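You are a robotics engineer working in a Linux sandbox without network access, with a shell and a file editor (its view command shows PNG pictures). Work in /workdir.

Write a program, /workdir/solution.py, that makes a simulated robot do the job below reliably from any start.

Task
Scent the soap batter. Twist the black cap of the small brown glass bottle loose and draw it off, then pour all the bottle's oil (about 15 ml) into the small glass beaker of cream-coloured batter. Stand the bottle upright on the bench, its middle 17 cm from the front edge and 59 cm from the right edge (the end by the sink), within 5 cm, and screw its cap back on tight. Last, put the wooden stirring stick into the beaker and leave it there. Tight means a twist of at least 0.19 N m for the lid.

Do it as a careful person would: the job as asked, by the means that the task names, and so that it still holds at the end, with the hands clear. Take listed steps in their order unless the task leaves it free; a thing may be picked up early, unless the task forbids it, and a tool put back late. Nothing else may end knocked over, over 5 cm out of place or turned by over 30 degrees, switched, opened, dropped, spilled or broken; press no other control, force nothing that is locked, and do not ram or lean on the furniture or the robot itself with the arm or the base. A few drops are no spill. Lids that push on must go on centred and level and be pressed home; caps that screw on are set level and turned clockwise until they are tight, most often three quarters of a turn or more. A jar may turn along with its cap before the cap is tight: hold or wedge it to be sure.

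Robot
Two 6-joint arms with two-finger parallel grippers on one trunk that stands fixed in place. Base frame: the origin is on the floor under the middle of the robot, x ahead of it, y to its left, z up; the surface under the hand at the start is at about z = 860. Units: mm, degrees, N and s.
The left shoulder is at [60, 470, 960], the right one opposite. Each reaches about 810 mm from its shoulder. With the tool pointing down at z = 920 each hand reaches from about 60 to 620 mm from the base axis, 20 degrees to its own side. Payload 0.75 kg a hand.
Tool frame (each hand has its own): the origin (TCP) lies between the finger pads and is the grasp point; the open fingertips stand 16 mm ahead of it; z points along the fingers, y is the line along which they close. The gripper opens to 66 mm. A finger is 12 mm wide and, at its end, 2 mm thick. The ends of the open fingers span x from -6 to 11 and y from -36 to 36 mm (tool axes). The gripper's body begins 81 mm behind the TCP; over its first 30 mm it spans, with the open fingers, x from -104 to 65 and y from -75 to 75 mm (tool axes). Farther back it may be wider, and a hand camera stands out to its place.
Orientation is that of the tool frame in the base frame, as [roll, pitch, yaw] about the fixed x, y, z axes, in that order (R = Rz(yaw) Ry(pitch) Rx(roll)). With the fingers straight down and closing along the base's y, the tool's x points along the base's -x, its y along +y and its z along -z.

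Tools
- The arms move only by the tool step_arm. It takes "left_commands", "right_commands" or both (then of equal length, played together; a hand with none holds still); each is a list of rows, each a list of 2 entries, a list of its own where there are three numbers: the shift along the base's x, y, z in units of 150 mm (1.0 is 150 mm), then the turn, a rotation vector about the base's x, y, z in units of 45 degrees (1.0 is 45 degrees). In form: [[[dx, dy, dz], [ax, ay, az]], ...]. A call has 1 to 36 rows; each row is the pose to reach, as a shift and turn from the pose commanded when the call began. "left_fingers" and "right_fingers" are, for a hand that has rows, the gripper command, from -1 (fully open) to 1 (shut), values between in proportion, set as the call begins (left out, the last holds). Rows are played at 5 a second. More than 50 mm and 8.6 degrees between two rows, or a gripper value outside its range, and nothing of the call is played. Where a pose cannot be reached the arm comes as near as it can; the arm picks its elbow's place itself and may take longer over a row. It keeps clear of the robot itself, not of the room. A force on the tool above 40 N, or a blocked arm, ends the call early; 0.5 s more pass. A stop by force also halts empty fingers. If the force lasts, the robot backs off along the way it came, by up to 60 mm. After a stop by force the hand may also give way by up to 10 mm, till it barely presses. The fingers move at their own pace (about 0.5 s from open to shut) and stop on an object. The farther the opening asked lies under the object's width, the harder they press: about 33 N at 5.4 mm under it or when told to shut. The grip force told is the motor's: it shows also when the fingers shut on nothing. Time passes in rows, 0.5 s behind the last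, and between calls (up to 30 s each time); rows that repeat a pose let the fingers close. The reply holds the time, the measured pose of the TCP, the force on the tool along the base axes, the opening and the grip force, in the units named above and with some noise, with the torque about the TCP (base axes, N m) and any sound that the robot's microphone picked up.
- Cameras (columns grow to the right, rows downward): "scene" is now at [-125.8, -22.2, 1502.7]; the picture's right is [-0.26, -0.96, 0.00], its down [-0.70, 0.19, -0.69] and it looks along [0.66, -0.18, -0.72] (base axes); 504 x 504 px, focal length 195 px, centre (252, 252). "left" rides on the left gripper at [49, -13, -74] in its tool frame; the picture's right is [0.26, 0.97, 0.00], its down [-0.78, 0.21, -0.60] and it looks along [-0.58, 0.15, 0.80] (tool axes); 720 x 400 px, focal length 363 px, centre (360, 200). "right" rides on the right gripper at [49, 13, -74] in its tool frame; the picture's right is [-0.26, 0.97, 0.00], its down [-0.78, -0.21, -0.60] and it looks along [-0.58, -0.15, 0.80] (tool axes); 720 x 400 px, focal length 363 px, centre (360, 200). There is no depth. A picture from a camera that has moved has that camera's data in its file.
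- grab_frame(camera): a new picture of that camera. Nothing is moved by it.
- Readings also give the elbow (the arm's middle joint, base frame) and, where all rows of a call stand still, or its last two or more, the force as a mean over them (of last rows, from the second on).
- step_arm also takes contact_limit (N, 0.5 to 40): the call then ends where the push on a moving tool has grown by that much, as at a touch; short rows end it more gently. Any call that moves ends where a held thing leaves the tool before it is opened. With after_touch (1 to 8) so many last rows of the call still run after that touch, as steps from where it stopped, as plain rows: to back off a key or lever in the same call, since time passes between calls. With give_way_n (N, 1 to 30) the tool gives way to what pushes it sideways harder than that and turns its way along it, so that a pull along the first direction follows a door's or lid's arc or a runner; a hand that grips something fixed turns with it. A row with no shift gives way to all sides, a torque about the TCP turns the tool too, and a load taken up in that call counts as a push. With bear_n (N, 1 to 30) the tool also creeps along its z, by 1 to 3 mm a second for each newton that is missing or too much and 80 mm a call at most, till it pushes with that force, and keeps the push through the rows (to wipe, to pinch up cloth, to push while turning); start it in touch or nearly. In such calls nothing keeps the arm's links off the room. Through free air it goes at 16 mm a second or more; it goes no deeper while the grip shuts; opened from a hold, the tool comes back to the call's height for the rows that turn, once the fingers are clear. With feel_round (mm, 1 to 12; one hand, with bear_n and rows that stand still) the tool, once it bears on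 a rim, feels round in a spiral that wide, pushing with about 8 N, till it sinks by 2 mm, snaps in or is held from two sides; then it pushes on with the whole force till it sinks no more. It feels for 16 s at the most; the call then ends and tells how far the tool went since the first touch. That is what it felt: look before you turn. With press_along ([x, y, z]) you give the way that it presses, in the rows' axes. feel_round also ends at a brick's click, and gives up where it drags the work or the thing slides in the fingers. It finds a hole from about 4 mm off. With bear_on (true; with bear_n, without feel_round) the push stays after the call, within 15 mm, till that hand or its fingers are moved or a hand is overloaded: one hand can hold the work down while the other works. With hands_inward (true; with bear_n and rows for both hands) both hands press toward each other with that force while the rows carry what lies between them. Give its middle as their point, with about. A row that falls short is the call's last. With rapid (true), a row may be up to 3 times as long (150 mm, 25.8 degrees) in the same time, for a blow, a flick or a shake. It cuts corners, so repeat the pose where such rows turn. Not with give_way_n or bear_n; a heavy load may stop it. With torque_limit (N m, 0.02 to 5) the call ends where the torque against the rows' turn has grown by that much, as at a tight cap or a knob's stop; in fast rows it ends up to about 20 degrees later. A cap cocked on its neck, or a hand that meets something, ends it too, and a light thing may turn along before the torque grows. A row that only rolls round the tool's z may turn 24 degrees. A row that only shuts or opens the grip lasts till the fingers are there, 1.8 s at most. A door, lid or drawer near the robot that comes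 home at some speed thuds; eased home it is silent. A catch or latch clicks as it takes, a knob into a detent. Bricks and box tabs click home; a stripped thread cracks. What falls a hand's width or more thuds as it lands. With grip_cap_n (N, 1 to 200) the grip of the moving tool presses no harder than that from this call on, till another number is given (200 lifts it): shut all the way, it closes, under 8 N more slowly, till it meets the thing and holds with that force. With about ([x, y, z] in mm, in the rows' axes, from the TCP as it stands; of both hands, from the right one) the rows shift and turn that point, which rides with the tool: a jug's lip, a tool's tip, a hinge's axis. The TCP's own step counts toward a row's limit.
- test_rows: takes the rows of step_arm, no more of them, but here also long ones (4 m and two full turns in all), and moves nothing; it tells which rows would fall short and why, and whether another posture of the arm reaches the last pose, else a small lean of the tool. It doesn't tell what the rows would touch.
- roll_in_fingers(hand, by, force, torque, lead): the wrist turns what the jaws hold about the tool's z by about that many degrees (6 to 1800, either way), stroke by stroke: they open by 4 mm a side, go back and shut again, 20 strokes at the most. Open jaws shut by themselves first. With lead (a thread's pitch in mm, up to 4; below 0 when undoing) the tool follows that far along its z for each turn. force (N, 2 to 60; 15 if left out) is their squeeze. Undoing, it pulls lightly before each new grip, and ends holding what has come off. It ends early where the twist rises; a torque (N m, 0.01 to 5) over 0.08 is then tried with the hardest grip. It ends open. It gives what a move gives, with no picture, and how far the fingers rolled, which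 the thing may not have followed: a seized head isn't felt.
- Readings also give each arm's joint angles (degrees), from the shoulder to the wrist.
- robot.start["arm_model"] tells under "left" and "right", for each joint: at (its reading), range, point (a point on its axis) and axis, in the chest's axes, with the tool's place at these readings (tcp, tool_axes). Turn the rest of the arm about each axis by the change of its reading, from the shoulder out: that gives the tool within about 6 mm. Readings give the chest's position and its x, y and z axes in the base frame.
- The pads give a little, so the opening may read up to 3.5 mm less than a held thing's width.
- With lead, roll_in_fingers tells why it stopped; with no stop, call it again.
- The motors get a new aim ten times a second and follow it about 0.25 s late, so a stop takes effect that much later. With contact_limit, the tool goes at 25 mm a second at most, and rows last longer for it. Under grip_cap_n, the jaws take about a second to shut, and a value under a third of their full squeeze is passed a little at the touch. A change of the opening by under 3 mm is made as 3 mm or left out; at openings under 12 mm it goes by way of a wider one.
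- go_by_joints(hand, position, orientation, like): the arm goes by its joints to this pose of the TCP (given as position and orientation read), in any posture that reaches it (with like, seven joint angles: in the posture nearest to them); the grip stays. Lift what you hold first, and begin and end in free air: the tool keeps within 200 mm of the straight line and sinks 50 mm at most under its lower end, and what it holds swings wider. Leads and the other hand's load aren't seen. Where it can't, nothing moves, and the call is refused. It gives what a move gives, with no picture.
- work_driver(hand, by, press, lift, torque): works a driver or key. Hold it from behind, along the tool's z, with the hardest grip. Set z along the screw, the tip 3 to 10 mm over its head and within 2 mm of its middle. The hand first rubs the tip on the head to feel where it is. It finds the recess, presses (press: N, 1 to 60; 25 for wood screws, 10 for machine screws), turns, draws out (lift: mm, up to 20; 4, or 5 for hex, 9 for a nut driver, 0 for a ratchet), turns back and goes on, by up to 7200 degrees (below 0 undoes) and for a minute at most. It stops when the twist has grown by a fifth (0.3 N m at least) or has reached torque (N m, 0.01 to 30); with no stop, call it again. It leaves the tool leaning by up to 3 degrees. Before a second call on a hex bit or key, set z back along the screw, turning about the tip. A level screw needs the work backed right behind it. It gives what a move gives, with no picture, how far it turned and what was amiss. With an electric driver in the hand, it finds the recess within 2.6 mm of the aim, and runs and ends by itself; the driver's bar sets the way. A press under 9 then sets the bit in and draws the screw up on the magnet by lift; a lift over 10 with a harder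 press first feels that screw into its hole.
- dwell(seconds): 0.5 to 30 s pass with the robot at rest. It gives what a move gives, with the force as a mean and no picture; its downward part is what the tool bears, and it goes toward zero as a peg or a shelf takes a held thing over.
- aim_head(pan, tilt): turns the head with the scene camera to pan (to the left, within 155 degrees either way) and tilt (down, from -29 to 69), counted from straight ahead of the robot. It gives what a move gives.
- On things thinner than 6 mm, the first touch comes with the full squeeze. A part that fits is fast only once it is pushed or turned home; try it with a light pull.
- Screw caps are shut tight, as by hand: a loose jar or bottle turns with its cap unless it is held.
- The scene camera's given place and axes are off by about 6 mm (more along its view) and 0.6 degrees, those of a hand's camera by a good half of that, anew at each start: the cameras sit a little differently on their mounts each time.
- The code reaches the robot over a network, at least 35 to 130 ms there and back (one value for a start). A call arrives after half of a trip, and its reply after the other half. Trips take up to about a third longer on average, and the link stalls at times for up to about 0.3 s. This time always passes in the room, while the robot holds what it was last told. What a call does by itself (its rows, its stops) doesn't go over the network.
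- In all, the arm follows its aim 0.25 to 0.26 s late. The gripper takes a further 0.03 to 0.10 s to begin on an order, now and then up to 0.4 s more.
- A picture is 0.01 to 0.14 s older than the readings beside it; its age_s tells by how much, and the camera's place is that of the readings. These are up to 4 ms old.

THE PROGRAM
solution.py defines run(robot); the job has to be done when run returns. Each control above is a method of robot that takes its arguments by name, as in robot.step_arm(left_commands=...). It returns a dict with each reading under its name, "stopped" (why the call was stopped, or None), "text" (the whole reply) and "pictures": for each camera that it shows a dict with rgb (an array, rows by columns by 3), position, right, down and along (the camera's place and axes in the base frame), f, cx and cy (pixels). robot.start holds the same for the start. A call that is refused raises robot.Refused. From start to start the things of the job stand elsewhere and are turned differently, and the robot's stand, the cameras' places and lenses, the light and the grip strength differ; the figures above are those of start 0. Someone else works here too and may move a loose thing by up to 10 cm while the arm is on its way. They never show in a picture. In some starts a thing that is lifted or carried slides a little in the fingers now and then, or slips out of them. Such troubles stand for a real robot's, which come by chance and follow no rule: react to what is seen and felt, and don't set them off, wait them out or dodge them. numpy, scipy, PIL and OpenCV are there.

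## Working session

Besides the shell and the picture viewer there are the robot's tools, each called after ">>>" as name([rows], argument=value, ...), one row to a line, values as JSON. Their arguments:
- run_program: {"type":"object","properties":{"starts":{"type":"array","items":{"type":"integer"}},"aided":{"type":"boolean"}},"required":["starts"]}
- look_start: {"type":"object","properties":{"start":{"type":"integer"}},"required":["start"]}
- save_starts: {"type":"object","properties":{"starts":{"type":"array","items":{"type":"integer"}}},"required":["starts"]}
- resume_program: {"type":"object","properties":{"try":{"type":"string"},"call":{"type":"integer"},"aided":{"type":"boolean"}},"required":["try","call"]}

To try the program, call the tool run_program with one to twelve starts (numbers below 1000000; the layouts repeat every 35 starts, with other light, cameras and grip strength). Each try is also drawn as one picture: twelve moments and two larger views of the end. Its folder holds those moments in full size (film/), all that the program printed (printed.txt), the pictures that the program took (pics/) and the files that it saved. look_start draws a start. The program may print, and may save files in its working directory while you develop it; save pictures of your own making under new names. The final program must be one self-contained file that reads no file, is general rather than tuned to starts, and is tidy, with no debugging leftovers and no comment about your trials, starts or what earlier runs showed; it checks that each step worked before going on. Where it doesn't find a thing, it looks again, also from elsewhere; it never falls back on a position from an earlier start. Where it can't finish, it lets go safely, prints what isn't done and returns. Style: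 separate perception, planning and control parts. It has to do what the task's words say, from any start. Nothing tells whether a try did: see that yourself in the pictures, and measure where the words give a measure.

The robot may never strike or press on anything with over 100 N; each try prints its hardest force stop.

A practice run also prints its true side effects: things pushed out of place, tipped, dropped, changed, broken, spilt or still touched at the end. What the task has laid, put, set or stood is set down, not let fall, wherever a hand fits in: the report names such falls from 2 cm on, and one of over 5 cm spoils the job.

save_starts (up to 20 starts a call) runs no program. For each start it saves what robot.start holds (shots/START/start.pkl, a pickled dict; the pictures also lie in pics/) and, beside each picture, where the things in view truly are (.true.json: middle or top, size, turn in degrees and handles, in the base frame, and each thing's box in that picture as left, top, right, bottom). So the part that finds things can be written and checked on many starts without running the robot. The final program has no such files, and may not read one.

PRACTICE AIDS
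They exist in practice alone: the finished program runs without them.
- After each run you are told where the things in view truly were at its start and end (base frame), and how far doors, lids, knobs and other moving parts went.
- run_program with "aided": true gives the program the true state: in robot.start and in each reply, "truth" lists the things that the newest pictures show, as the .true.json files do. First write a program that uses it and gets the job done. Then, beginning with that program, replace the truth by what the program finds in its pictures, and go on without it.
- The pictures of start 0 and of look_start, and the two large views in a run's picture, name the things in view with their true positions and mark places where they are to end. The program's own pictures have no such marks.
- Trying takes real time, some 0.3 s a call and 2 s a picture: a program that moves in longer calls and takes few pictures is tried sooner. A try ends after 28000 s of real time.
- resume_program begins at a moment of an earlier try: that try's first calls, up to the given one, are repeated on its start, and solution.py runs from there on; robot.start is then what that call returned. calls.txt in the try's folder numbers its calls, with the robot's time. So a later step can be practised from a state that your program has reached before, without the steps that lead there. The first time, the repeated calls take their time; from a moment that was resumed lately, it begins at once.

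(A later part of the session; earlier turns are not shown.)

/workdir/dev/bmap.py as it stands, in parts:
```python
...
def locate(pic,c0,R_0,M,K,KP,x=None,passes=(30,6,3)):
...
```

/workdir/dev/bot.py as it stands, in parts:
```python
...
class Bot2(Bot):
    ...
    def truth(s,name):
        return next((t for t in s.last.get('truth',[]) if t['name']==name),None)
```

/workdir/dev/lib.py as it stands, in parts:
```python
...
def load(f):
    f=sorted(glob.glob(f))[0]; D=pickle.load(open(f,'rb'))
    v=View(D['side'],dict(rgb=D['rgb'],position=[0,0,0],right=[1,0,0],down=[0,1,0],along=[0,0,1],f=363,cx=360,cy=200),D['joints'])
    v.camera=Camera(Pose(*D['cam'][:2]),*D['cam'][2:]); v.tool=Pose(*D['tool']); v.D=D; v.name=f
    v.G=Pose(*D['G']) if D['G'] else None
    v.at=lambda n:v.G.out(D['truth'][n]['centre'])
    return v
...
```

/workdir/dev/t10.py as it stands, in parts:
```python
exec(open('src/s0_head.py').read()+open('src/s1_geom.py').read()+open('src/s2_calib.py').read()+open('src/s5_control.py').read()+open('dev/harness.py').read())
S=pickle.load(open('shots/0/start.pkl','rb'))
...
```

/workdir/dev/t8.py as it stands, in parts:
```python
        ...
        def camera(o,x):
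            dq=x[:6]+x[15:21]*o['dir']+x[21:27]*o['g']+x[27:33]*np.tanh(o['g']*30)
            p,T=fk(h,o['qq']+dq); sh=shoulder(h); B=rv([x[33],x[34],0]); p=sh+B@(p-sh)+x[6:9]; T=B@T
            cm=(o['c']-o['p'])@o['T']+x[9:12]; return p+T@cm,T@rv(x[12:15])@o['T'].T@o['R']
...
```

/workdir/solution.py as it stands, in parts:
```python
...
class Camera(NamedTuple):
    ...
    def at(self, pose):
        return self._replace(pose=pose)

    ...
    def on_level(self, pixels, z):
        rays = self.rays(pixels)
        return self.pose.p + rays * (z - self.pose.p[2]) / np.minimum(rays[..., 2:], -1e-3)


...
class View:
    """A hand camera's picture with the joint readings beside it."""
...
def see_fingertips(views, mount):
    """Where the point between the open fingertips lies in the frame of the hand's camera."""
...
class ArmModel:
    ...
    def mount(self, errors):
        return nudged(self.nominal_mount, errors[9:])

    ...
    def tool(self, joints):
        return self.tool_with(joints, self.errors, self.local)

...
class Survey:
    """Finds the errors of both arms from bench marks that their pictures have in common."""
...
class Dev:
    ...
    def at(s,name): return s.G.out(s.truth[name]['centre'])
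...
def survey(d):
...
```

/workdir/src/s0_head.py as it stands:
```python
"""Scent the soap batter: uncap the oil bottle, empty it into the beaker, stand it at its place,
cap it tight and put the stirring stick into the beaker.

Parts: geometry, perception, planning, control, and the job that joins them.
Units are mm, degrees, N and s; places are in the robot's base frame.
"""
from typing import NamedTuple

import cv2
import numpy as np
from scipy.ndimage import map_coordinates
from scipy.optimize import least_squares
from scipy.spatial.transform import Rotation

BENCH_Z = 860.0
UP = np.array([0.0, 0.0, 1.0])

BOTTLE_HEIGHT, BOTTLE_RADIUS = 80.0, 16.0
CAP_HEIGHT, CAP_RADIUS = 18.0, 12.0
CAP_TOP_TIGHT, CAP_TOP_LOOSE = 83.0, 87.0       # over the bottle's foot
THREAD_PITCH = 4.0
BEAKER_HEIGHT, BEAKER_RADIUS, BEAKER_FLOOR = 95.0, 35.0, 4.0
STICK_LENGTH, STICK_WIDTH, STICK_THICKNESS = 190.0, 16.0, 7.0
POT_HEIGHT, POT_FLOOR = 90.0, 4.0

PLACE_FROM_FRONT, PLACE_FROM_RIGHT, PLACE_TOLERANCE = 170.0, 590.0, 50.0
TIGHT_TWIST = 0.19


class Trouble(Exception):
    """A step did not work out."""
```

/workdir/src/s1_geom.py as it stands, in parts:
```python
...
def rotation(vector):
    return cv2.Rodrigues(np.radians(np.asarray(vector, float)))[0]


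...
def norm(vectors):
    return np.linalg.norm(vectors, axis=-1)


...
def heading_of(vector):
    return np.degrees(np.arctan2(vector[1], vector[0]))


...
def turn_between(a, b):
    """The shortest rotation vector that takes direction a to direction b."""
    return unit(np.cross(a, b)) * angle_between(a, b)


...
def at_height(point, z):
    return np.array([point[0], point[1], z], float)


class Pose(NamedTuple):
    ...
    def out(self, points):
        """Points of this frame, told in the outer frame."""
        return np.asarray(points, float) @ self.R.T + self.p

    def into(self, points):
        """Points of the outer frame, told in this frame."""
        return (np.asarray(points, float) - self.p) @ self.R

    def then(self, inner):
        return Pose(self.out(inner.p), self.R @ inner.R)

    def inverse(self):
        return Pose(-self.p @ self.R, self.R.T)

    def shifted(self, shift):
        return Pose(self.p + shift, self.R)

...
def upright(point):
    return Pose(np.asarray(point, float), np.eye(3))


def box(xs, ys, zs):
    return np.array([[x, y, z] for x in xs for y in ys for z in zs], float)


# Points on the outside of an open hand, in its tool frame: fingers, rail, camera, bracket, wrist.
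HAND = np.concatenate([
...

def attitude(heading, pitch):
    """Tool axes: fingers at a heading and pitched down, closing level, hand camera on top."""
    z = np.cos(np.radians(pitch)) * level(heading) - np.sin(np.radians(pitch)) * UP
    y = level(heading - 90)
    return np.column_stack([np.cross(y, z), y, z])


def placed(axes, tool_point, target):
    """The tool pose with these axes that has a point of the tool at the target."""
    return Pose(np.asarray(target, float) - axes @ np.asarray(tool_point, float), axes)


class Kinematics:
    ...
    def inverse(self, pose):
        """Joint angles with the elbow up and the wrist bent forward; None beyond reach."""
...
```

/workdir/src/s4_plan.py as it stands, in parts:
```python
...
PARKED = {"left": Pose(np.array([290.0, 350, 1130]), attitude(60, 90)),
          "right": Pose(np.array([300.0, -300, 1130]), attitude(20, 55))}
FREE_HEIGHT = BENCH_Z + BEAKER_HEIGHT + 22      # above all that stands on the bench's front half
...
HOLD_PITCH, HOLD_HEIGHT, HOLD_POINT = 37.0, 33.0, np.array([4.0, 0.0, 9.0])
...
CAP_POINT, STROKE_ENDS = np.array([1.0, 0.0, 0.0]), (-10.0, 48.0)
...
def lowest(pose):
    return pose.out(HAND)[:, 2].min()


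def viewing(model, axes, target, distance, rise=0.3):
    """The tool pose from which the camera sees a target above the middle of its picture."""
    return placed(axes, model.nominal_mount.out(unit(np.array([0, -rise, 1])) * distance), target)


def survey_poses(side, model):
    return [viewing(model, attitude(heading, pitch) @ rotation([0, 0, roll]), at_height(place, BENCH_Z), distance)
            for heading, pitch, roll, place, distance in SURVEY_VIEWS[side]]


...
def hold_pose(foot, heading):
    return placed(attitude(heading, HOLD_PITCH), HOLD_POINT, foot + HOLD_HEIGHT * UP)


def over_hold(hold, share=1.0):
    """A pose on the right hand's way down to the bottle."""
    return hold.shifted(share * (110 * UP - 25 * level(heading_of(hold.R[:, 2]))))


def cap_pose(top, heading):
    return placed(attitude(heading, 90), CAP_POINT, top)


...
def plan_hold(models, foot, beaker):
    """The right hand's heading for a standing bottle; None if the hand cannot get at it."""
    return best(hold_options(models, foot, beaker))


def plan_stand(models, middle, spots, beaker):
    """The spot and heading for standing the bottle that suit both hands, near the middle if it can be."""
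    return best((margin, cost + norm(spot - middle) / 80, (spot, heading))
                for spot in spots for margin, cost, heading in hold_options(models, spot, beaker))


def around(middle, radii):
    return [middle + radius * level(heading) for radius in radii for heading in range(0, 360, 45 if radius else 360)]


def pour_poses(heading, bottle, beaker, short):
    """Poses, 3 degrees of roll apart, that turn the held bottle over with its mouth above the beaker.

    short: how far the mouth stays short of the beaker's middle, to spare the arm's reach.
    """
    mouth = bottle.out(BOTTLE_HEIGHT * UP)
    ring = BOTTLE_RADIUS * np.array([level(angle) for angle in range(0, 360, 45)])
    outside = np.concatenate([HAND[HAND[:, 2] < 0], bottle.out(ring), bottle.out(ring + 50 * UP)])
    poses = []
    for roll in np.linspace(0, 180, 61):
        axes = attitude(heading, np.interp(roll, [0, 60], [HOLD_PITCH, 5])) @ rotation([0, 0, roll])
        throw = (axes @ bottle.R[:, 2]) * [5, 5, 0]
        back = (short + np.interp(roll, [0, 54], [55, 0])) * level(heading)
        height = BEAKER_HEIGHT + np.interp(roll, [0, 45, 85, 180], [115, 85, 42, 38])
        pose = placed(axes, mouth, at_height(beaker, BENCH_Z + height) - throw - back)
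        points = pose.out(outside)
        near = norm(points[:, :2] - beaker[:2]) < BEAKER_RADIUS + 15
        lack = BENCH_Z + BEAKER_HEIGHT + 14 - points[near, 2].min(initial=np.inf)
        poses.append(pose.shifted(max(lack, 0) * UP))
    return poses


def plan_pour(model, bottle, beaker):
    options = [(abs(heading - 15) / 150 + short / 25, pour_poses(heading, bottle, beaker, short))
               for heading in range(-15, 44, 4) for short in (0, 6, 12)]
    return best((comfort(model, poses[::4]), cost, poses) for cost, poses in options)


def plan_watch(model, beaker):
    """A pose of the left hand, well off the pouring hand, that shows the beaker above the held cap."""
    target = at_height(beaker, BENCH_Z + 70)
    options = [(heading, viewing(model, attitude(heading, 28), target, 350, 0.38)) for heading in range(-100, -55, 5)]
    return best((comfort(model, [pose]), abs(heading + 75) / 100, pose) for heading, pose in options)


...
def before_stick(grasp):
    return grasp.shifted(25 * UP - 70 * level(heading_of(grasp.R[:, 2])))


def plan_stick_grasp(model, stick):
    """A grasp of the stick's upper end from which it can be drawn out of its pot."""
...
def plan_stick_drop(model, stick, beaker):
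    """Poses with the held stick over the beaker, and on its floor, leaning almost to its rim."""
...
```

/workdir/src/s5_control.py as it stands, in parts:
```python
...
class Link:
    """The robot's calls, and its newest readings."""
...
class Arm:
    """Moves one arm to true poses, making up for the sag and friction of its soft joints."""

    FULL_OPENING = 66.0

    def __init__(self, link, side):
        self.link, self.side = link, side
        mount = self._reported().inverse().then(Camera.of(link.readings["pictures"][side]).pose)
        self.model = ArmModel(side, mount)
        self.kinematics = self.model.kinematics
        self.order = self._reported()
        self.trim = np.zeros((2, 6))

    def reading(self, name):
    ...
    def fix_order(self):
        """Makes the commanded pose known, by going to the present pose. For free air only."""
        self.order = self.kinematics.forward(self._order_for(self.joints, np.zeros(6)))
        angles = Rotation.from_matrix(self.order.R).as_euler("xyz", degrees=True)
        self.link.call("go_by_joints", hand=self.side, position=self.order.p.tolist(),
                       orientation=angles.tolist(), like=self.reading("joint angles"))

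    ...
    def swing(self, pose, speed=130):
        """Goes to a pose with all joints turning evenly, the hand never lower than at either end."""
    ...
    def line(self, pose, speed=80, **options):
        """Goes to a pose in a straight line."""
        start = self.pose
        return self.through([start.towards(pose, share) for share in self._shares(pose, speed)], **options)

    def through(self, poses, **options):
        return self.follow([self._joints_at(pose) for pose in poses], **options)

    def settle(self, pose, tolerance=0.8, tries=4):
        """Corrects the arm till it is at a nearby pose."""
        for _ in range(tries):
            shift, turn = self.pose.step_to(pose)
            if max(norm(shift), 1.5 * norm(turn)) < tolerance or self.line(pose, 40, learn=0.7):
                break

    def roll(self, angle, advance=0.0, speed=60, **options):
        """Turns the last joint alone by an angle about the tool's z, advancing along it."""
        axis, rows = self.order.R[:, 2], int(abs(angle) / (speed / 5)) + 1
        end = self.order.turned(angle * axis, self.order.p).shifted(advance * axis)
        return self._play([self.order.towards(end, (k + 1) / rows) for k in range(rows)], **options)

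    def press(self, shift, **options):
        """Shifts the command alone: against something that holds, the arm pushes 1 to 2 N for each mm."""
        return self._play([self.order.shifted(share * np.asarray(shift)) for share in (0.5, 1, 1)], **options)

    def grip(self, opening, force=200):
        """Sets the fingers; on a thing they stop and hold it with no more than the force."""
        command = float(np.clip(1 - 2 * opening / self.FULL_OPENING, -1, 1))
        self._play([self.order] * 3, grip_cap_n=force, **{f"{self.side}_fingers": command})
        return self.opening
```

```bash
cd /workdir; python3 - <<'E'
s=open('src/s1_geom.py').read()
a=s.index('# Points on the outside'); b=s.index('def attitude(')
s=s[:a]+'''def hand_points(opening):
    """Points on the outside of a hand, in its tool frame: fingers, rail, camera, bracket, wrist."""
    sides = np.array([-1, 1])
    return np.concatenate([
        box([-2, 10], sides * (opening / 2 + 3), [16]), box([-10, 24], sides * (opening / 2 + 17), [-35]),
        box([-14, 26], sides * (opening / 2 + 27), [-60]), box([-18, 18], np.linspace(-75, 75, 5), [-81, -110]),
        box([57], [-23, 23], [-67]), box([65], [-23, 23], [-81]), box([-60, -102], [-30, 0, 30], [-95]),
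        box([-111], [-30, 0, 30], [-117]), box([-35, 35], [-35, 35], [-150, -200])])


FULL_OPENING = 66.0
HAND = hand_points(FULL_OPENING)


'''+s[b:]
open('src/s1_geom.py','w').write(s)
s=open('src/s5_control.py').read()
s=s.replace('''    FULL_OPENING = 66.0

''','').replace('self.FULL_OPENING','FULL_OPENING')
open('src/s5_control.py','w').write(s)
s=open('src/s4_plan.py').read()
s=s.replace("np.concatenate([HAND[HAND[:, 2] < 0], bottle","np.concatenate([hand_points(2 * BOTTLE_RADIUS), bottle")
s=s.replace("    poses = []\n    for roll in np.linspace(0, 180, 61):","    poses, lacks = [], []\n    for roll in np.linspace(0, 180, 61):")
s=s.replace('''        pose = placed(axes, mouth, at_height(beaker, BENCH_Z + height) - throw - back)
        points = pose.out(outside)
''','''        poses.append(placed(axes, mouth, at_height(beaker, BENCH_Z + height) - throw - back))
        points = poses[-1].out(outside)
''')
s=s.replace('''        lack = BENCH_Z + BEAKER_HEIGHT + 14 - points[near, 2].min(initial=np.inf)
        poses.append(pose.shifted(max(lack, 0) * UP))
    return poses
''','''        lacks.append(max(BENCH_Z + BEAKER_HEIGHT + 14 - points[near, 2].min(initial=np.inf), 0))
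    lifts = uniform_filter1d(maximum_filter1d(np.array(lacks, float), 5), 5)
    return [pose.shifted(lift * UP) for pose, lift in zip(poses, lifts)]
''').replace("short / 25","short / 40")
open('src/s4_plan.py','w').write(s)
s=open('src/s0_head.py').read()
s=s.replace("import map_coordinates","import map_coordinates, maximum_filter1d, uniform_filter1d")
open('src/s0_head.py','w').write(s)
E
cat > src/s6_job.py <<'E'
# ======================================================================== the job

class Job:
    def __init__(self, robot):
        self.link = Link(robot)
        self.left, self.right = Arm(self.link, "left"), Arm(self.link, "right")
        self.models = {"left": self.left.model, "right": self.right.model}
        self.survey = Survey(self.models)
        self.foot = self.beaker = self.stick = self.place = None    # where things were last seen
        self.heading = None                                         # of the right hand at the bottle
        self.capped = True
        self.held_bottle = None

    def look(self, arm):
        return self.survey.add(arm.picture())

    def park(self, arm):
        arm.line(arm.pose.shifted(max(FREE_HEIGHT - lowest(arm.pose), 0) * UP))
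        arm.swing(PARKED[arm.side])

    # ---------------------------------------------------------------- finding things

    def look_round(self):
        for arm in (self.left, self.right):
            self.survey.add(View(arm.side, self.link.readings["pictures"][arm.side], arm.joints))
        for arm in (self.left, self.right):
            arm.fix_order()
        self.park(self.right)
        for arm in (self.left, self.right):
            views = []
            for pose in survey_poses(arm.side, arm.model):
                arm.swing(pose)
                views.append(self.look(arm))
            arm.model.fingertips = see_fingertips(views, arm.model.nominal_mount)
            if arm is self.left:
                self.park(arm)
        self.survey.refine()
        views = self.survey.views
        self.place = find_place(views)
        self.foot = find_bottle(views, True)
        self.beaker = find_beaker(views)
        self.stick = find_stick(views)

    # ---------------------------------------------------------------- the bottle

    def take_bottle(self):
        """Closes the right hand on the standing bottle."""
        right = self.right
        for _ in range(5):
            self.heading = plan_hold(self.models, self.foot, self.beaker)
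            if self.heading is None:
                raise Trouble("the right hand cannot get at the bottle")
            right.swing(over_hold(hold_pose(self.foot, self.heading)))
            expected, self.foot = self.foot, find_bottle([self.look(right)], self.capped, self.foot)
            if norm(self.foot - expected) > 12:
                continue
            hold = hold_pose(self.foot, self.heading)
            right.line(over_hold(hold, 0.4))
            self.look(right)
            right.line(hold, 50)
            if self.close_on_bottle():
                return
            right.line(over_hold(hold))
        raise Trouble("the right hand did not get the bottle")

    def close_on_bottle(self):
        right = self.right
        foot = find_bottle([self.look(right)], self.capped, self.foot, 12)
        if foot is None:
            return False
        self.foot = foot
        right.settle(hold_pose(foot, self.heading))
        if abs(right.grip(0) - (2 * BOTTLE_RADIUS - 1.5)) > 3:
            right.grip(FULL_OPENING)
            return False
        right.press(-3 * UP)
        self.look(right)
        return True

    def uncap(self):
        left, right = self.left, self.right
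        stroke = STROKE_ENDS[1] - STROKE_ENDS[0]
        start = self.heading + STROKE_ENDS[0]
        left.swing(cap_pose(self.foot + 190 * UP, start))
        left.line(cap_pose(self.foot + 130 * UP, start))
        self.foot = find_bottle([self.look(left)], True, self.foot, 12)
        left.line(cap_pose(self.foot + CAP_TOP_TIGHT * UP, start), 50)
        self.foot = find_bottle([self.look(left)], True, self.foot, 12)
        left.grip(40)
        left.settle(cap_pose(self.foot + (CAP_TOP_TIGHT + 0.5) * UP, start))
        for turns in range(1, 13):
            self.pinch_cap()
            left.roll(-stroke, -THREAD_PITCH * stroke / 360 * (turns < 6))
            if turns * stroke > 330 and self.cap_comes_off():
                break
            left.grip(36)
            left.roll(stroke)
        else:
            raise Trouble("the cap does not come off")
        self.capped = False
        left.line(left.pose.shifted(16 * UP), 25)
        left.line(left.pose.shifted(50 * UP))
        view = self.look(left)
        self.foot = find_bottle([view], False, self.foot, 12)
        cap_in_hand(view)
        self.park(left)

    def pinch_cap(self):
        if abs(self.left.grip(0) - (2 * CAP_RADIUS - 1.5)) > 2.5:
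            raise Trouble("the left fingers missed the cap")

    def cap_comes_off(self):
        """Pulls a little at the cap, and gives the pull up if the bottle comes along."""
        left, right = self.left, self.right
        seat, bottle_z = left.pose, right.pose.p[2]
        left.line(seat.shifted(7 * UP), 20)
        if (left.pose.p[2] - seat.p[2]) - (right.pose.p[2] - bottle_z) > 4.5:
            return True
        left.line(seat, 20)
        return False

    def see_held_bottle(self):
        self.held_bottle = bottle_in_hand(self.look(self.right), self.held_bottle)
        return self.held_bottle

    def pour(self):
        left, right = self.left, self.right
        self.held_bottle = right.pose.inverse().then(upright(self.foot))
        self.see_held_bottle()
        right.line(right.pose.shifted(10 * UP), 25)
        self.see_held_bottle()
        right.line(right.pose.shifted(118 * UP))
        for _ in range(4):
            poses = plan_pour(right.model, self.see_held_bottle(), self.beaker)
            if poses is None:
                raise Trouble("the right hand cannot pour where the beaker stands")
            right.line(poses[0])
            left.swing(plan_watch(left.model, self.beaker))
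            expected, self.beaker = self.beaker, find_beaker([self.look(left)], self.beaker)
            if norm(self.beaker - expected) < 15:
                break
            self.park(left)
        poses = plan_pour(right.model, self.see_held_bottle(), self.beaker)
        right.line(poses[0])
        right.through(poses[1:25])
        right.picture()
        right.through(poses[25:])
        self.link.call("dwell", seconds=4)
        right.picture()
        right.through(poses[-3::-2])
        self.look(left)
        self.park(left)

    def stand_bottle(self):
        right = self.right
        self.foot, self.heading = plan_stand(self.models, self.place, around(self.place, (0, 12, 24)), self.beaker)

        def standing():
            bottle = self.see_held_bottle()
            axes = attitude(self.heading, HOLD_PITCH)
            pose = placed(rotation(turn_between(axes @ bottle.R[:, 2], UP)) @ axes, bottle.p, self.foot)
            return pose.shifted(max(BENCH_Z + 4 - lowest(pose), 0) * UP)

        right.line(standing().shifted(125 * UP))
        right.line(standing().shifted(30 * UP))
        right.line(standing().shifted(6 * UP), 30)
        right.line(standing().shifted(-1 * UP), 12)
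        right.grip(40)
        right.grip(FULL_OPENING)
        if not self.close_on_bottle():
            raise Trouble("the bottle does not stand where it was put")

    def set_cap_on(self):
        left = self.left
        start = self.heading + STROKE_ENDS[1]
        left.swing(cap_pose(self.foot + 200 * UP, start))
        left.line(cap_pose(self.foot + 155 * UP, start))
        view = self.look(left)
        self.foot, cap = find_bottle([view], False, self.foot, 12), cap_in_hand(view)

        def cap_at(height, offset):
            axes = attitude(start, 90)
            return placed(rotation(turn_between(axes @ cap.R[:, 2], UP)) @ axes, cap.p, self.foot + offset + height * UP)

        on_rim = BOTTLE_HEIGHT + CAP_HEIGHT
        for offset in around(np.zeros(3), (0, 1.8, 3.6)):
            left.line(cap_at(on_rim + 4, offset), 40)
            left.settle(cap_at(on_rim + 4, offset), 0.5)
            left.line(cap_at(on_rim - 6, offset), 15)
            if left.pose.out(cap.p)[2] < BENCH_Z + on_rim - 3.5:
                break
        else:
            raise Trouble("the cap does not go onto the neck")
        left.line(cap_at(CAP_TOP_LOOSE - 1, left.pose.out(cap.p) * [1, 1, 0] - self.foot * [1, 1, 0]), 12)
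        left.grip(40)

    def screw_cap_tight(self):
        left = self.left
        stroke = STROKE_ENDS[1] - STROKE_ENDS[0]
        self.foot = find_bottle([self.look(left)], True, self.foot, 12)
        left.settle(cap_pose(self.foot + (CAP_TOP_LOOSE - 0.5) * UP, self.heading + STROKE_ENDS[1]))
        for _ in range(12):
            self.pinch_cap()
            if left.roll(stroke, THREAD_PITCH * stroke / 360, speed=25, torque_limit=0.25):
                break
            left.grip(36)
            left.roll(-stroke)
        self.capped = True
        left.grip(FULL_OPENING)
        self.look(left)
        left.line(left.pose.shifted(70 * UP))
        self.park(left)
        self.right.grip(FULL_OPENING)
        self.right.line(over_hold(self.right.pose))
        self.look(self.right)

    # ---------------------------------------------------------------- the stick

    def put_stick(self):
        right = self.right
        grasp = plan_stick_grasp(right.model, self.stick)
        self.park(right)
        views = []
        for heading in (-15, 20):
            right.swing(viewing(right.model, attitude(heading, 15), self.stick.out(120 * UP), 260, 0.25))
            views.append(self.look(right))
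        self.stick = find_stick(views)
        grasp = plan_stick_grasp(right.model, self.stick)
        right.swing(before_stick(grasp))
        self.look(right)
        right.line(grasp, 50)
        right.settle(grasp)
        self.look(right)
        right.grip(0)
        held = right.pose.inverse().then(self.stick)
        held = stick_in_hand(self.look(right), held)
        right.line(right.pose.shifted((POT_HEIGHT + 30) * UP))
        held = stick_in_hand(self.look(right), held)
        over, down = plan_stick_drop(right.model, held, self.beaker)
        right.line(right.pose.shifted([min(over.p[0] - right.pose.p[0], -100), 0, 0]))
        right.line(over)
        view = self.look(right)
        self.beaker, held = find_beaker([view], self.beaker), stick_in_hand(view, held)
        over, down = plan_stick_drop(right.model, held, self.beaker)
        right.line(over)
        right.line(down.shifted(20 * UP), 50)
        self.look(right)
        right.line(down.shifted(-2 * UP), 15)
        right.grip(24)
        right.grip(FULL_OPENING)
        self.look(right)
        right.line(right.pose.shifted(70 * UP))
        self.look(right)
        self.park(right)

    def steps(self):
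        return [self.look_round, self.take_bottle, self.uncap, self.pour, self.stand_bottle, self.set_cap_on,
                self.screw_cap_tight, self.put_stick]


def run(robot):
    for step in Job(robot).steps():
        step()
E
cat > dev/harness.py <<'E'

# ---- development harness
import pickle,time,sys,traceback
np.set_printoptions(precision=1,suppress=True,linewidth=220)
class D: n=0; calls=0; G=None; truth={}; step=''; job=None; log=None
def LOG(*a): print(*a,file=D.log,flush=True)
def short(x):
    if isinstance(x,Pose): return f'Pose({x.p},{x.R[:,2]*57.3})'
    if isinstance(x,(float,np.floating)): return f'{x:.2f}'
    if isinstance(x,(tuple,list)): return '('+', '.join(map(short,x))+')'
    return str(x)
def tr(name):
    t=D.truth.get(name)
    return None if t is None else (D.G.out(t['centre']) if D.G else np.array(t['centre']))
def tline(*names): return ' '.join(f"{n[:3]}{tr(n)}y{D.truth[n].get('yaw')}t{D.truth[n].get('tilt')}" for n in names if n in D.truth)
_call=Link.call
def call(self,name,**a):
    r=_call(self,name,**a); D.calls+=1; fresh=[]
    for t in r.get('truth',[]):
        o=D.truth.get(t['name'])
        if o and 'centre' in t and t['name'] not in('oil dropper bottle','lid','stirring stick') and norm(np.subtract(t['centre'],o['centre']))>3: print('MOVED',D.step,D.calls,t['name'],o['centre'],t['centre'])
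        D.truth[t['name']]=t
    extra=[l for l in r['text'].split('\n') if l and not l.startswith(('left_','right_','time_s','chest','head','left joints','right joints'))]
    if name=='step_arm':
        h='left' if 'left_commands' in a else 'right'; arm=getattr(D.job,h)
        LOG(D.calls,r['time_s'],sys._getframe(2).f_code.co_name,h[0],arm.pose.p,round(heading_of(arm.pose.R[:,0])),'F',r[h+'_contact_force'],'Tz',r[h+'_ft_torque'][2],'w',r[h+'_grip_width'],*extra)
    if name!='grab_frame' and (extra or r['stopped']) and 'torque grew' not in str(r['stopped']): print('TEXT',D.step,D.calls,name,extra)
    return r
Link.call=call
def keep(v,arm):
    D.n+=1; v.name=f'v{D.n:03d}_{v.side[0]}_{D.step}'; v.opening=arm.opening; v.truth=dict(D.truth); v.call=D.calls; D.views.append(v)
    if v.tool is None: v.tool=arm.pose; v.camera=v.camera.at(v.tool.then(arm.model.mount(arm.model.errors)))
_pic=Arm.picture
def picture(self): v=_pic(self); keep(v,self); return v
Arm.picture=picture
_add=Survey.add
def add(self,v):
    if not hasattr(v,'name'): keep(v,getattr(D.job,v.side))
    _add(self,v); LOG('   ',v.name,'ties',v.ties,tline('oil dropper bottle','lid') if 'stick' not in D.step else tline('stirring stick'))
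    if D.G is not None: dump(v)
    return v
Survey.add=add
def dump(v):
    pickle.dump(dict(side=v.side,rgb=v.rgb.astype(np.uint8),cam=(*v.camera.pose,v.camera.focal,v.camera.centre),tool=tuple(v.tool),joints=v.joints,opening=v.opening,truth=v.truth,G=D.G and tuple(D.G),ties=v.ties,call=v.call),open(v.name+'.pkl','wb')); v.dumped=True
_refine=Survey.refine
def refine(self):
    _refine(self)
    if D.truth:
        sys.path.insert(0,'/workdir/dev'); import bmap
        M,K,KP=pickle.load(open('/workdir/dev/map.pkl','rb')); off=bmap.offset(D.truth.values()); A=[];B=[]
        for v in self.views[2::3]:
            x,idx,u=bmap.locate(dict(rgb=v.rgb,f=v.camera.focal,cx=360,cy=200),v.camera.pose.p-off,v.camera.pose.R,M,K,KP,passes=(25,4))
            if len(idx)>15: A.append(KP[idx]+off[:2]); B.append(v.camera.on_level(u,860)[:,:2])
        A,B=np.concatenate(A),np.concatenate(B); a,b=A-A.mean(0),B-B.mean(0)
        th=np.degrees(np.arctan2((a[:,0]*b[:,1]-a[:,1]*b[:,0]).sum(),(a*b).sum())); R=rotation([0,0,th])
        D.G=Pose(np.r_[B.mean(0),0]-R@np.r_[A.mean(0),0],R)
        LOG('gauge',th.round(2),D.G.out([350,100,0])-[350,100,0],'scale',np.sqrt((b**2).sum()/(a**2).sum()).round(4))
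    else: D.G=upright([0,0,0])
    LOG('ties',[v.ties for v in self.views])
    for h,m in self.models.items(): LOG(h,m.errors,m.fingertips)
    for v in self.views: dump(v)
Survey.refine=refine
def traced(name):
    f=globals()[name]
    def g(*a,**k):
        r=f(*a,**k); LOG('     ',name,short(r)); return r
    globals()[name]=g
def run(robot):
    D.log=open('log.txt','w'); D.views=[]; D.truth={t['name']:t for t in robot.start.get('truth',[])}
    job=D.job=Job(robot); t0=time.process_time()
    for n in list(globals()):
        if n.startswith('find_') or n.endswith('_in_hand'): traced(n)
    try:
        for step in job.steps():
            D.step=step.__name__; LOG('==',D.step,D.calls); step()
        print('done, cpu',round(time.process_time()-t0))
    except Exception: print('FAILED in',D.step,D.calls,traceback.format_exc()[-400:]); LOG(traceback.format_exc())
    for v in D.views:
        if not hasattr(v,'dumped'): dump(v)
E
cat > dev/stubs.py <<'E'
def find_place(views): return at_height(tr('stirring stick')+[-340,360,0],860)
def find_bottle(views,capped,near=None,reach=None): return at_height(tr('lid') if capped else tr('oil dropper bottle'),860)
def find_beaker(views,near=None): return at_height(tr('batter beaker'),860)
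def find_stick(views): return upright(tr('stirring stick')-95*UP)
def cap_in_hand(view): return Pose(view.tool.into(tr('lid'))-[0,0,9],np.diag([1.,-1,-1]))
def bottle_in_hand(view,last): return Pose(view.tool.into(tr('oil dropper bottle'))-40*last.R[:,2],last.R)
def stick_in_hand(view,last): return Pose(view.tool.into(tr('stirring stick'))-95*last.R[:,2],last.R)
E
cat > dev/mk.sh <<'E'
#!/bin/bash
cd /workdir; cat src/s*.py "$@" > solution.py; python3 -m py_compile solution.py
E
dev/mk.sh dev/stubs.py dev/harness.py
```

```text
(no output)
```

>>> run_program(starts=[0,14], aided=true)

```text
start 0: the program ran to its end; ended at 414 s after 191 calls; force stops 0; side effects: none; picture: runs/014_start0/film.png
truly, at the start (base frame, mm): oil dropper bottle middle [330.0, 140.0, 900.0], turned -60.0 degrees; batter beaker middle [485.0, -28.0, 907.0], turned 55.0 degrees; soap bench top [675.0, 550.0, 860.0], turned -90.0 degrees; stirring stick middle [720.0, -280.0, 959.0], turned -90.0 degrees; lid middle [330.0, 140.0, 934.0], turned -60.0 degrees; soap mould middle [525.0, -150.0, 878.0], turned -90.0 degrees; kitchen scale tare button middle [524.0, 95.0, 879.0], slid to -0.0 (shut 0.0, open 2.0); rubber stamp middle [520.0, -280.0, 899.0], turned -90.0 degrees
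truly, at the end (base frame, mm): oil dropper bottle middle [381.0, 80.0, 900.0], turned -60.0 degrees; batter beaker middle [485.0, -28.0, 907.0], turned 55.0 degrees; soap bench top [675.0, 550.0, 860.0], turned -90.0 degrees; stirring stick middle [488.0, -47.0, 952.0], turned -79.0 degrees; rubber stamp middle [520.0, -280.0, 899.0], turned -90.0 degrees; lid middle [381.0, 80.0, 935.0], turned 20.0 degrees; fresh calendula soap bar middle [520.0, 375.0, 872.0], turned -96.0 degrees; press lever middle [648.0, 430.0, 1174.0], turned to -0.0 degrees (shut 0.0, open 90.0); batch card middle [530.0, -420.0, 860.0], turned -87.0 degrees; soap mould middle [525.0, -150.0, 878.0], turned -90.0 degrees; fresh lavender soap bar middle [525.0, 500.0, 872.0], turned -86.0 degrees; press ram middle [660.0, 470.0, 1034.0], slid to -0.0 (shut 0.0, open 38.0); soap mould middle [630.0, -190.0, 878.0], turned -90.0 degrees; fresh juniper soap bar middle [625.0, 310.0, 872.0], turned -5.0 degrees
truly, parts that move: kitchen scale tare button slides from 0 (shut) to 2 (open) mm: -0 at the start, -0 to -0 on the way, -0 at the end; pink pigment pump slides from 0 (shut) to 13 (open) mm: -0 at the start, -0 to -0 on the way, -0 at the end; press lever turns from 0 (shut) to 90 (open) degrees: -0 at the start, -0 to -0 on the way, -0 at the end; press ram slides from 0 (shut) to 38 (open) mm: -0 at the start, -0 to -0 on the way, -0 at the end; stirrer plate stir dial turns from 0 (shut) to 180 (open) degrees: 0 at the start, 0 to 0 on the way, 0 at the end; left hot plate heat dial turns from 210 (shut) to 0 (open) degrees: 210 at the start, 210 to 210 on the way, 210 at the end; right hot plate heat dial turns from 210 (shut) to 0 (open) degrees: 210 at the start, 210 to 210 on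 the way, 210 at the end
[630.0, -190.0, 878.0]
MOVED put_stick 175 soap mould [630.0, -190.0, 878.0] [525.0, -150.0, 878.0]
MOVED put_stick 176 soap mould [525.0, -150.0, 878.0] [630.0, -190.0, 878.0]
MOVED put_stick 176 soap mould [630.0, -190.0, 878.0] [525.0, -150.0, 878.0]
MOVED put_stick 177 soap mould [525.0, -150.0, 878.0] [630.0, -190.0, 878.0]
MOVED put_stick 177 soap mould [630.0, -190.0, 878.0] [525.0, -150.0, 878.0]
MOVED put_stick 178 soap mould [525.0, -150.0, 878.0] [630.0, -190.0, 878.0]
MOVED put_stick 179 soap mould [630.0, -190.0, 878.0] [525.0, -150.0, 878.0]
MOVED put_stick 179 soap mould [525.0, -150.0, 878.0] [630.0, -190.0, 878.0]
MOVED put_stick 180 soap mould [630.0, -190.0, 878.0] [525.0, -150.0, 878.0]
MOVED put_stick 180 soap mould [525.0, -150.0, 878.0] [630.0, -190.0, 878.0]
MOVED put_stick 181 soap mould [630.0, -190.0, 878.0] [525.0, -150.0, 878.0]
MOVED put_stick 181 soap mould [525.0, -150.0, 878.0] [630.0, -190.0, 878.0]
MOVED put_stick 182 soap mould [630.0, -190.0, 878.0] [525.0, -150.0, 878.0]
MOVED put_stick 182 soap mould [525.0, -150.0, 878.0] [630.0, -190.0, 878.0]
MOVED put_stick 183 soap mould [630.0, -190.0, 878.0] [525.0, -150.0, 878.0]
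MOVED put_stick 183 soap mould [525.0, -150.0, 878.0] [630.0, -190.0, 878.0]
MOVED put_stick 184 soap mould [630.0, -190.0, 878.0] [525.0, -150.0, 878.0]
MOVED put_stick 184 soap mould [525.0, -150.0, 878.0] [630.0, -190.0, 878.0]
MOVED put_stick 185 soap mould [630.0, -190.0, 878.0] [525.0, -150.0, 878.0]
MOVED put_stick 185 soap mould [525.0, -150.0, 878.0] [630.0, -190.0, 878.0]
MOVED put_stick 186 soap mould [630.0, -190.0, 878.0] [525.0, -150.0, 878.0]
MOVED put_stick 186 soap mould [525.0, -150.0, 878.0] [630.0, -190.0, 878.0]
MOVED put_stick 187 soap mould [630.0, -190.0, 878.0] [525.0, -150.0, 878.0]
MOVED put_stick 187 soap mould [525.0, -150.0, 878.0] [630.0, -190.0, 878.0]
MOVED put_stick 188 soap mould [630.0, -190.0, 878.0] [525.0, -150.0, 878.0]
MOVED put_stick 188 soap mould [525.0, -150.0, 878.0] [630.0, -190.0, 878.0]
MOVED put_stick 189 soap mould [630.0, -190.0, 878.0] [525.0, -150.0, 878.0]
MOVED put_stick 189 soap mould [525.0, -150.0, 878.0] [630.0, -190.0, 878.0]
MOVED put_stick 190 soap mould [630.0, -190.0, 878.0] [525.0, -150.0, 878.0]
MOVED put_stick 190 soap mould [525.0, -150.0, 878.0] [630.0, -190.0, 878.0]
MOVED put_stick 191 soap mould [630.0, -190.0, 878.0] [525.0, -150.0, 878.0]
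MOVED put_stick 191 soap mould [525.0, -150.0, 878.0] [630.0, -190.0, 878.0]
done, cpu 49

start 14: the program ran to its end; ended at 276 s after 123 calls; force stops 2, the hardest at 40 N; side effects: scent tipped; scent/cap is still touched; picture: runs/014_start14/film.png
truly, at the start (base frame, mm): oil dropper bottle middle [380.0, 190.0, 900.0], turned -60.0 degrees; batter beaker middle [613.0, 46.0, 907.0], turned -16.0 degrees; soap bench top [725.0, 600.0, 860.0], turned -90.0 degrees; stirring stick middle [770.0, -230.0, 959.0], turned -90.0 degrees; lid middle [380.0, 190.0, 934.0], turned -60.0 degrees; kitchen scale tare button middle [574.0, 145.0, 879.0], slid to -0.0 (shut 0.0, open 2.0); soap mould middle [575.0, -100.0, 878.0], turned -90.0 degrees; rubber stamp middle [570.0, -230.0, 899.0], turned -90.0 degrees
truly, at the end (base frame, mm): oil dropper bottle middle [386.0, 90.0, 875.0], turned -50.0 degrees; batter beaker middle [613.0, 46.0, 907.0], turned -16.0 degrees; soap bench top [725.0, 600.0, 860.0], turned -90.0 degrees; stirring stick middle [770.0, -230.0, 959.0], turned -90.0 degrees; lid middle [293.0, 350.0, 1113.0], turned -119.0 degrees; soap mould middle [575.0, -100.0, 878.0], turned -90.0 degrees; kitchen scale middle [660.0, 200.0, 869.0], turned -90.0 degrees; rubber stamp middle [570.0, -230.0, 899.0], turned -90.0 degrees; soap mould middle [680.0, -140.0, 878.0], turned -90.0 degrees; fresh calendula soap bar middle [570.0, 425.0, 872.0], turned -96.0 degrees; measuring jug middle [770.0, 0.0, 932.0], turned 110.0 degrees; fresh juniper soap bar middle [675.0, 360.0, 872.0], turned -5.0 degrees; fresh lavender soap bar middle [575.0, 550.0, 872.0], turned -86.0 degrees; press lever middle [698.0,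 480.0, 1174.0], turned to -0.0 degrees (shut 0.0, open 90.0); pink pigment pump middle [803.0, 101.0, 1004.0], slid to -0.0 (shut 0.0, open 13.0); pink pigment bottle middle [815.0, 95.0, 916.0], turned -115.0 degrees
truly, parts that move: kitchen scale tare button slides from 0 (shut) to 2 (open) mm: -0 at the start, -0 to -0 on the way, -0 at the end; pink pigment pump slides from 0 (shut) to 13 (open) mm: -0 at the start, -0 to -0 on the way, -0 at the end; press lever turns from 0 (shut) to 90 (open) degrees: -0 at the start, -0 to -0 on the way, -0 at the end; stirrer plate heat dial turns from 270 (shut) to 0 (open) degrees: 270 at the start, 270 to 270 on the way, 270 at the end; stirrer plate stir dial turns from 0 (shut) to 180 (open) degrees: 0 at the start, 0 to 0 on the way, 0 at the end; press ram slides from 0 (shut) to 38 (open) mm: -0 at the start, -0 to -0 on the way, -0 at the end
 -140.0, 878.0]
TEXT stand_bottle 114 step_arm ['stops so far: 2, the hardest at 40 N']
MOVED stand_bottle 115 soap mould [680.0, -140.0, 878.0] [575.0, -100.0, 878.0]
MOVED stand_bottle 115 soap mould [575.0, -100.0, 878.0] [680.0, -140.0, 878.0]
TEXT stand_bottle 115 step_arm ['stops so far: 2, the hardest at 40 N']
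MOVED stand_bottle 116 soap mould [680.0, -140.0, 878.0] [575.0, -100.0, 878.0]
MOVED stand_bottle 116 soap mould [575.0, -100.0, 878.0] [680.0, -140.0, 878.0]
TEXT stand_bottle 116 step_arm ['stops so far: 2, the hardest at 40 N']
MOVED stand_bottle 117 soap mould [680.0, -140.0, 878.0] [575.0, -100.0, 878.0]
MOVED stand_bottle 117 soap mould [575.0, -100.0, 878.0] [680.0, -140.0, 878.0]
MOVED stand_bottle 118 soap mould [680.0, -140.0, 878.0] [575.0, -100.0, 878.0]
MOVED stand_bottle 118 soap mould [575.0, -100.0, 878.0] [680.0, -140.0, 878.0]
TEXT stand_bottle 118 step_arm ['stops so far: 2, the hardest at 40 N']
MOVED stand_bottle 119 soap mould [680.0, -140.0, 878.0] [575.0, -100.0, 878.0]
MOVED stand_bottle 119 soap mould [575.0, -100.0, 878.0] [680.0, -140.0, 878.0]
TEXT stand_bottle 119 step_arm ['stops so far: 2, the hardest at 40 N']
MOVED stand_bottle 120 soap mould [680.0, -140.0, 878.0] [575.0, -100.0, 878.0]
MOVED stand_bottle 120 soap mould [575.0, -100.0, 878.0] [680.0, -140.0, 878.0]
TEXT stand_bottle 120 step_arm ['stops so far: 2, the hardest at 40 N']
MOVED stand_bottle 121 soap mould [680.0, -140.0, 878.0] [575.0, -100.0, 878.0]
MOVED stand_bottle 121 soap mould [575.0, -100.0, 878.0] [680.0, -140.0, 878.0]
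TEXT stand_bottle 121 step_arm ['stops so far: 2, the hardest at 40 N']
MOVED stand_bottle 122 soap mould [680.0, -140.0, 878.0] [575.0, -100.0, 878.0]
MOVED stand_bottle 122 soap mould [575.0, -100.0, 878.0] [680.0, -140.0, 878.0]
TEXT stand_bottle 122 step_arm ['stops so far: 2, the hardest at 40 N']
MOVED stand_bottle 123 soap mould [680.0, -140.0, 878.0] [575.0, -100.0, 878.0]
MOVED stand_bottle 123 soap mould [575.0, -100.0, 878.0] [680.0, -140.0, 878.0]
TEXT stand_bottle 123 step_arm ['stops so far: 2, the hardest at 40 N']
FAILED in stand_bottle 123 Traceback (most recent call last):
  File "solution.py", line 1150, in run
    D.step=step.__name__; LOG('==',D.step,D.calls); step()
                                                    ~~~~^^
  File "solution.py", line 976, in stand_bottle
    raise Trouble("the bottle does not stand where it was put")
<run_path>.Trouble: the bottle does not stand where it was put
```

```bash
cd /workdir; sed -i "s/not in('oil dropper bottle','lid','stirring stick') and/not in('oil dropper bottle','lid','stirring stick','soap mould') and/; s/'left joints','right joints'))\]/'left joints','right joints','stops so far'))]/" dev/harness.py; grep -n "stopped\|^==" runs/014_start14/log.txt | cut -c1-420; sed -n '/^== pour/,$p' runs/014_start14/log.txt | sed 's/stops so far.*//' | cut -c1-150 | head -64
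```

```text
1:== look_round 0
43:== take_bottle 33
59:== uncap 46
102:== pour 84
111:90 189.0 follow r [ 376.5  181.8 1024.8] 55 F [-5.5, -16.2, -3.4] Tz -0.04 w 30.6 stops so far: 1, the hardest at 40 N stopped in row 4 (right hand): the force on the tool passed its limit at 40 N (the readings are from after the stop); the commanded pose is now the measured one
118:95 203.9 follow r [ 388.8  169.5 1049.8] 52 F [-13.6, -33.2, -10.1] Tz 0.05 w 30.6 stops so far: 2, the hardest at 40 N stopped in row 5 (right hand): the force on the tool passed its limit at 40 N (the readings are from after the stop); the commanded pose is now the measured one
127:== stand_bottle 106
== pour 84
    v022_r_pour ties 108 oil[376.  195.3 901. ]y-58.0t3 lid[ 286.5  355.5 1116. ]y-118.0t2
      bottle_in_hand Pose([-24.   -1.   28.9],[ 45.9   0.2 -34.3])
86 182.6 follow r [372.  188.1 910.7] 55 F [6.1, 15.0, -0.9] Tz 0.02 w 30.6
    v023_r_pour ties 138 oil[377.  195.3 914. ]y-58.0t2 lid[ 287.5  355.5 1117. ]y-118.0t2
      bottle_in_hand Pose([-24.2  -0.6  28.6],[ 45.9   0.2 -34.3])
88 186.3 follow r [ 372.9  188.3 1026.5] 56 F [9.1, 23.5, 4.2] Tz -0.09 w 30.6
    v024_r_pour ties 134 oil[ 377.   195.3 1030. ]y-58.0t3 lid[ 287.5  355.5 1117. ]y-118.0t2
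      bottle_in_hand Pose([-24.   -0.1  28.5],[ 45.9   0.2 -34.3])
90 189.0 follow r [ 376.5  181.8 1024.8] 55 F [-5.5, -16.2, -3.4] Tz -0.04 w 30.6 
91 196.8 follow l [ 519.5  253.8 1096.1] -127 F [-12.2, 2.0, -2.7] Tz -0.29 w 22.2 
92 199.6 follow l [ 568.3  266.1 1088.8] -74 F [14.0, -2.4, 2.8] Tz 0.31 w 22.2 
    v025_l_pour ties 192 oil[ 381.1  189.4 1029. ]y-58.0t3 lid[ 569.5  256.2 1084. ]y110.0t60
      find_beaker [611.4  52.6 860. ]
    v026_r_pour ties 184 oil[ 380.1  189.4 1029. ]y-58.0t3 lid[ 569.5  256.2 1083. ]y110.0t60
      bottle_in_hand Pose([-24.9  -0.7  28.3],[ 45.9   0.2 -34.3])
95 203.9 follow r [ 388.8  169.5 1049.8] 52 F [-13.6, -33.2, -10.1] Tz 0.05 w 30.6 
96 210.8 follow r [ 599.9   97.2 1015. ] -56 F [-0.2, -0.8, -1.8] Tz 0.07 w 30.4 
98 218.7 follow r [ 624.7   67.7 1044.9] -124 F [8.8, 15.7, -13.7] Tz -0.4 w 29.9 
99 219.9 follow r [ 626.3   65.9 1045.2] -150 F [5.1, 6.4, -4.9] Tz -0.12 w 29.9 
102 231.8 follow r [ 552.4   16.7 1043.7] 33 F [12.3, 15.3, 5.4] Tz -0.18 w 29.9 
    v029_l_pour ties 220 oil[ 557.7   20.1 1049. ]y-73.0t4 lid[ 569.5  255.2 1083. ]y109.0t59
104 234.1 follow l [ 570.3  270.  1069.2] -71 F [20.8, -1.0, 2.4] Tz -0.26 w 22.2 
105 241.9 follow l [ 319.9  322.1 1104. ] 94 F [11.5, -4.6, 4.8] Tz 0.1 w 22.0 
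106 244.6 follow l [ 288.2  353.8 1120.8] 60 F [-5.4, 1.4, -9.0] Tz 0.0 w 22.0 
== stand_bottle 106
    v030_r_stand_bottle ties 51 oil[ 557.7   20.1 1048. ]y-73.0t4 lid[ 286.5  353.5 1110. ]y-120.0t2
      bottle_in_hand Pose([-23.9   0.4  26.7],[ 45.9   0.2 -34.3])
108 249.7 follow r [ 422.5  134.4 1035.6] 45 F [-8.9, -19.7, -9.1] Tz 0.16 w 29.9 
    v031_r_stand_bottle ties 196 oil[ 427.6  139.8 1041. ]y-60.0t4 lid[ 287.5  353.5 1111. ]y-120.0t2
      bottle_in_hand Pose([-23.6  -0.2  27.2],[ 45.9   0.2 -34.3])
110 253.5 follow r [423.9 132.8 937. ] 46 F [-4.9, -13.9, -3.4] Tz 0.19 w 29.9 
    v032_r_stand_bottle ties 151 oil[429.6 137.8 942. ]y-61.0t4 lid[ 287.5  353.5 1112. ]y-119.0t2
      bottle_in_hand Pose([-24.3  -0.2  27.3],[ 45.9   0.2 -34.3])
112 256.9 follow r [424.3 131.8 911.6] 45 F [-3.5, -10.7, -3.6] Tz 0.21 w 29.7 
    v033_r_stand_bottle ties 107 oil[428.6 136.8 914. ]y-60.0t4 lid[ 288.5  353.5 1112. ]y-119.0t2
      bottle_in_hand Pose([-25.7  -0.4  27.6],[ 45.9   0.2 -34.3])
114 260.9 follow r [426.1 132.6 909.7] 45 F [-0.4, -3.7, -1.1] Tz 0.0 w 29.7 
115 262.2 grip r [426.4 133.4 911.2] 45 F [5.7, 12.5, -1.5] Tz -0.23 w 39.8 
116 263.6 grip r [426.3 133.3 911.3] 45 F [1.2, -0.1, -3.0] Tz 0.26 w 65.8 
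    v034_r_stand_bottle ties 108 oil[383.   94.4 876. ]y-50.0t90 lid[ 288.5  353.5 1112. ]y-119.0t2
      find_bottle [383.   94.4 860. ]
118 268.0 follow r [373.4  87.8 909.5] 45 F [-2.9, -7.6, -1.7] Tz 0.32 w 65.8 
119 269.6 follow r [375.2  86.9 908.7] 45 F [-2.3, -7.3, -1.2] Tz 0.06 w 65.8 
120 271.4 follow r [376.3  89.  908. ] 45 F [3.4, 9.3, -1.0] Tz -0.36 w 65.8 
121 273.0 follow r [376.5  88.9 903.4] 45 F [1.7, 3.0, -3.1] Tz 0.3 w 65.8 
122 274.6 grip r [376.   88.7 903.1] 45 F [1.8, 3.7, -3.0] Tz 0.24 w 0.0 
123 276.2 grip r [375.9  88.5 903.3] 45 F [2.6, 2.9, -3.3] Tz 0.26 w 66.0 
Traceback (most recent call last):
  File "solution.py", line 1150, in run
    D.step=step.__name__; LOG('==',D.step,D.calls); step()
                                                    ~~~~^^
  File "solution.py", line 976, in stand_bottle
    raise Trouble("the bottle does not stand where it was put")
<run_path>.Trouble: the bottle does not stand where it was put
```

```bash
cd /workdir; sed -n '/^== set_cap/,/^== put/p' runs/014_start0/log.txt | cut -c1-140 | grep -v " grip "
```

```text
== set_cap_on 118
119 263.4 follow l [ 375.8   78.5 1059.6] 78 F [1.8, -3.2, 0.8] Tz -0.02 w 22.2
120 265.2 follow l [ 377.2   79.4 1013.4] 78 F [7.7, -7.9, 2.1] Tz -0.02 w 22.2
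    v036_l_set_cap_on ties 163 oil[376.8  81.6 900. ]y-60.0t0 lid[ 377.8   79.6 1003. ]y-79.0t0
      find_bottle [376.8  81.6 860. ]
      cap_in_hand Pose([0.6 0.1 1.2],[  0.    0.  -57.3])
122 269.1 follow l [376.5  82.  961.1] 78 F [2.2, -2.2, -0.8] Tz -0.01 w 22.2
123 270.5 follow l [376.7  79.6 965.4] 78 F [3.9, -5.6, 3.0] Tz -0.03 w 22.2
124 271.9 follow l [376.8  81.  962.6] 78 F [4.9, -4.7, 1.3] Tz -0.01 w 22.2
125 273.2 follow l [376.3  80.7 962.9] 78 F [-2.5, 1.7, -1.9] Tz -0.02 w 22.2
126 274.6 follow l [376.6  81.  963.1] 78 F [6.1, -6.3, 2.3] Tz 0.02 w 22.2
127 276.6 follow l [376.1  80.5 951.3] 78 F [-2.3, 2.7, -3.0] Tz 0.02 w 22.2
128 278.2 follow l [376.4  80.8 946.9] 78 F [-0.7, 1.0, -0.4] Tz 0.02 w 22.2
== screw_cap_tight 129
    v037_l_screw_cap_tight ties 101 oil[376.8  81.6 900. ]y-60.0t0 lid[376.8  81.6 938. ]y-79.0t0
      find_bottle [376.8  81.6 860. ]
131 282.5 follow l [376.3  80.5 945.3] 78 F [0.8, -1.6, -0.9] Tz 0.02 w 40.2
132 283.8 follow l [376.5  80.2 945.6] 78 F [2.1, -2.8, 0.4] Tz 0.0 w 40.2
133 285.2 follow l [376.2  81.  945.9] 78 F [-0.6, 0.5, -1.8] Tz -0.01 w 40.2
135 289.6 roll l [376.2  81.2 945.9] 20 F [-2.0, 0.2, -0.3] Tz 0.07 w 22.2
137 293.5 roll l [376.7  80.8 946.1] 78 F [-5.8, 8.4, -4.0] Tz -0.03 w 36.3
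139 297.9 roll l [376.7  80.9 945.8] 20 F [4.2, -4.3, 1.1] Tz 0.06 w 22.2
141 301.8 roll l [376.9  80.9 945.6] 78 F [3.5, -3.6, 0.8] Tz -0.02 w 36.3
143 306.2 roll l [376.8  81.2 945.1] 20 F [-2.2, 3.9, 0.8] Tz 0.01 w 22.5
145 310.1 roll l [376.7  81.1 945.5] 77 F [-2.1, 2.4, -1.1] Tz -0.06 w 36.3
147 314.5 roll l [376.8  81.4 945.2] 20 F [-2.6, 2.9, -0.5] Tz 0.07 w 22.2
149 318.4 roll l [376.8  81.1 945.4] 78 F [3.1, -3.2, 0.3] Tz -0.02 w 36.3
151 322.5 roll l [376.7  81.3 945.2] 44 F [2.1, -0.7, 0.1] Tz -0.22 w 22.2 stopped in row 8 (left hand): the torque grew by the amount asked
    v038_l_screw_cap_tight ties 0 oil[377.8  80.6 901. ]y-60.0t1 lid[376.8  80.6 936. ]y20.0t1
154 326.9 follow l [ 377.    80.3 1025.4] 46 F [-13.2, 14.9, -11.0] Tz 0.02 w 66.0
155 328.3 follow l [ 377.5   79.7 1028.9] 47 F [-2.8, 4.4, -7.5] Tz -0.07 w 66.0
156 331.9 follow l [ 291.3  348.7 1142.3] 61 F [5.5, -1.7, 5.9] Tz -0.08 w 66.0
158 336.2 follow r [ 349.5   62.1 1006. ] 31 F [3.5, 11.7, 0.2] Tz -0.11 w 65.7
    v039_r_screw_cap_tight ties 196 oil[377.8  80.6 900. ]y-60.0t0 lid[377.8  80.6 935. ]y20.0t0
== put_stick 159
```

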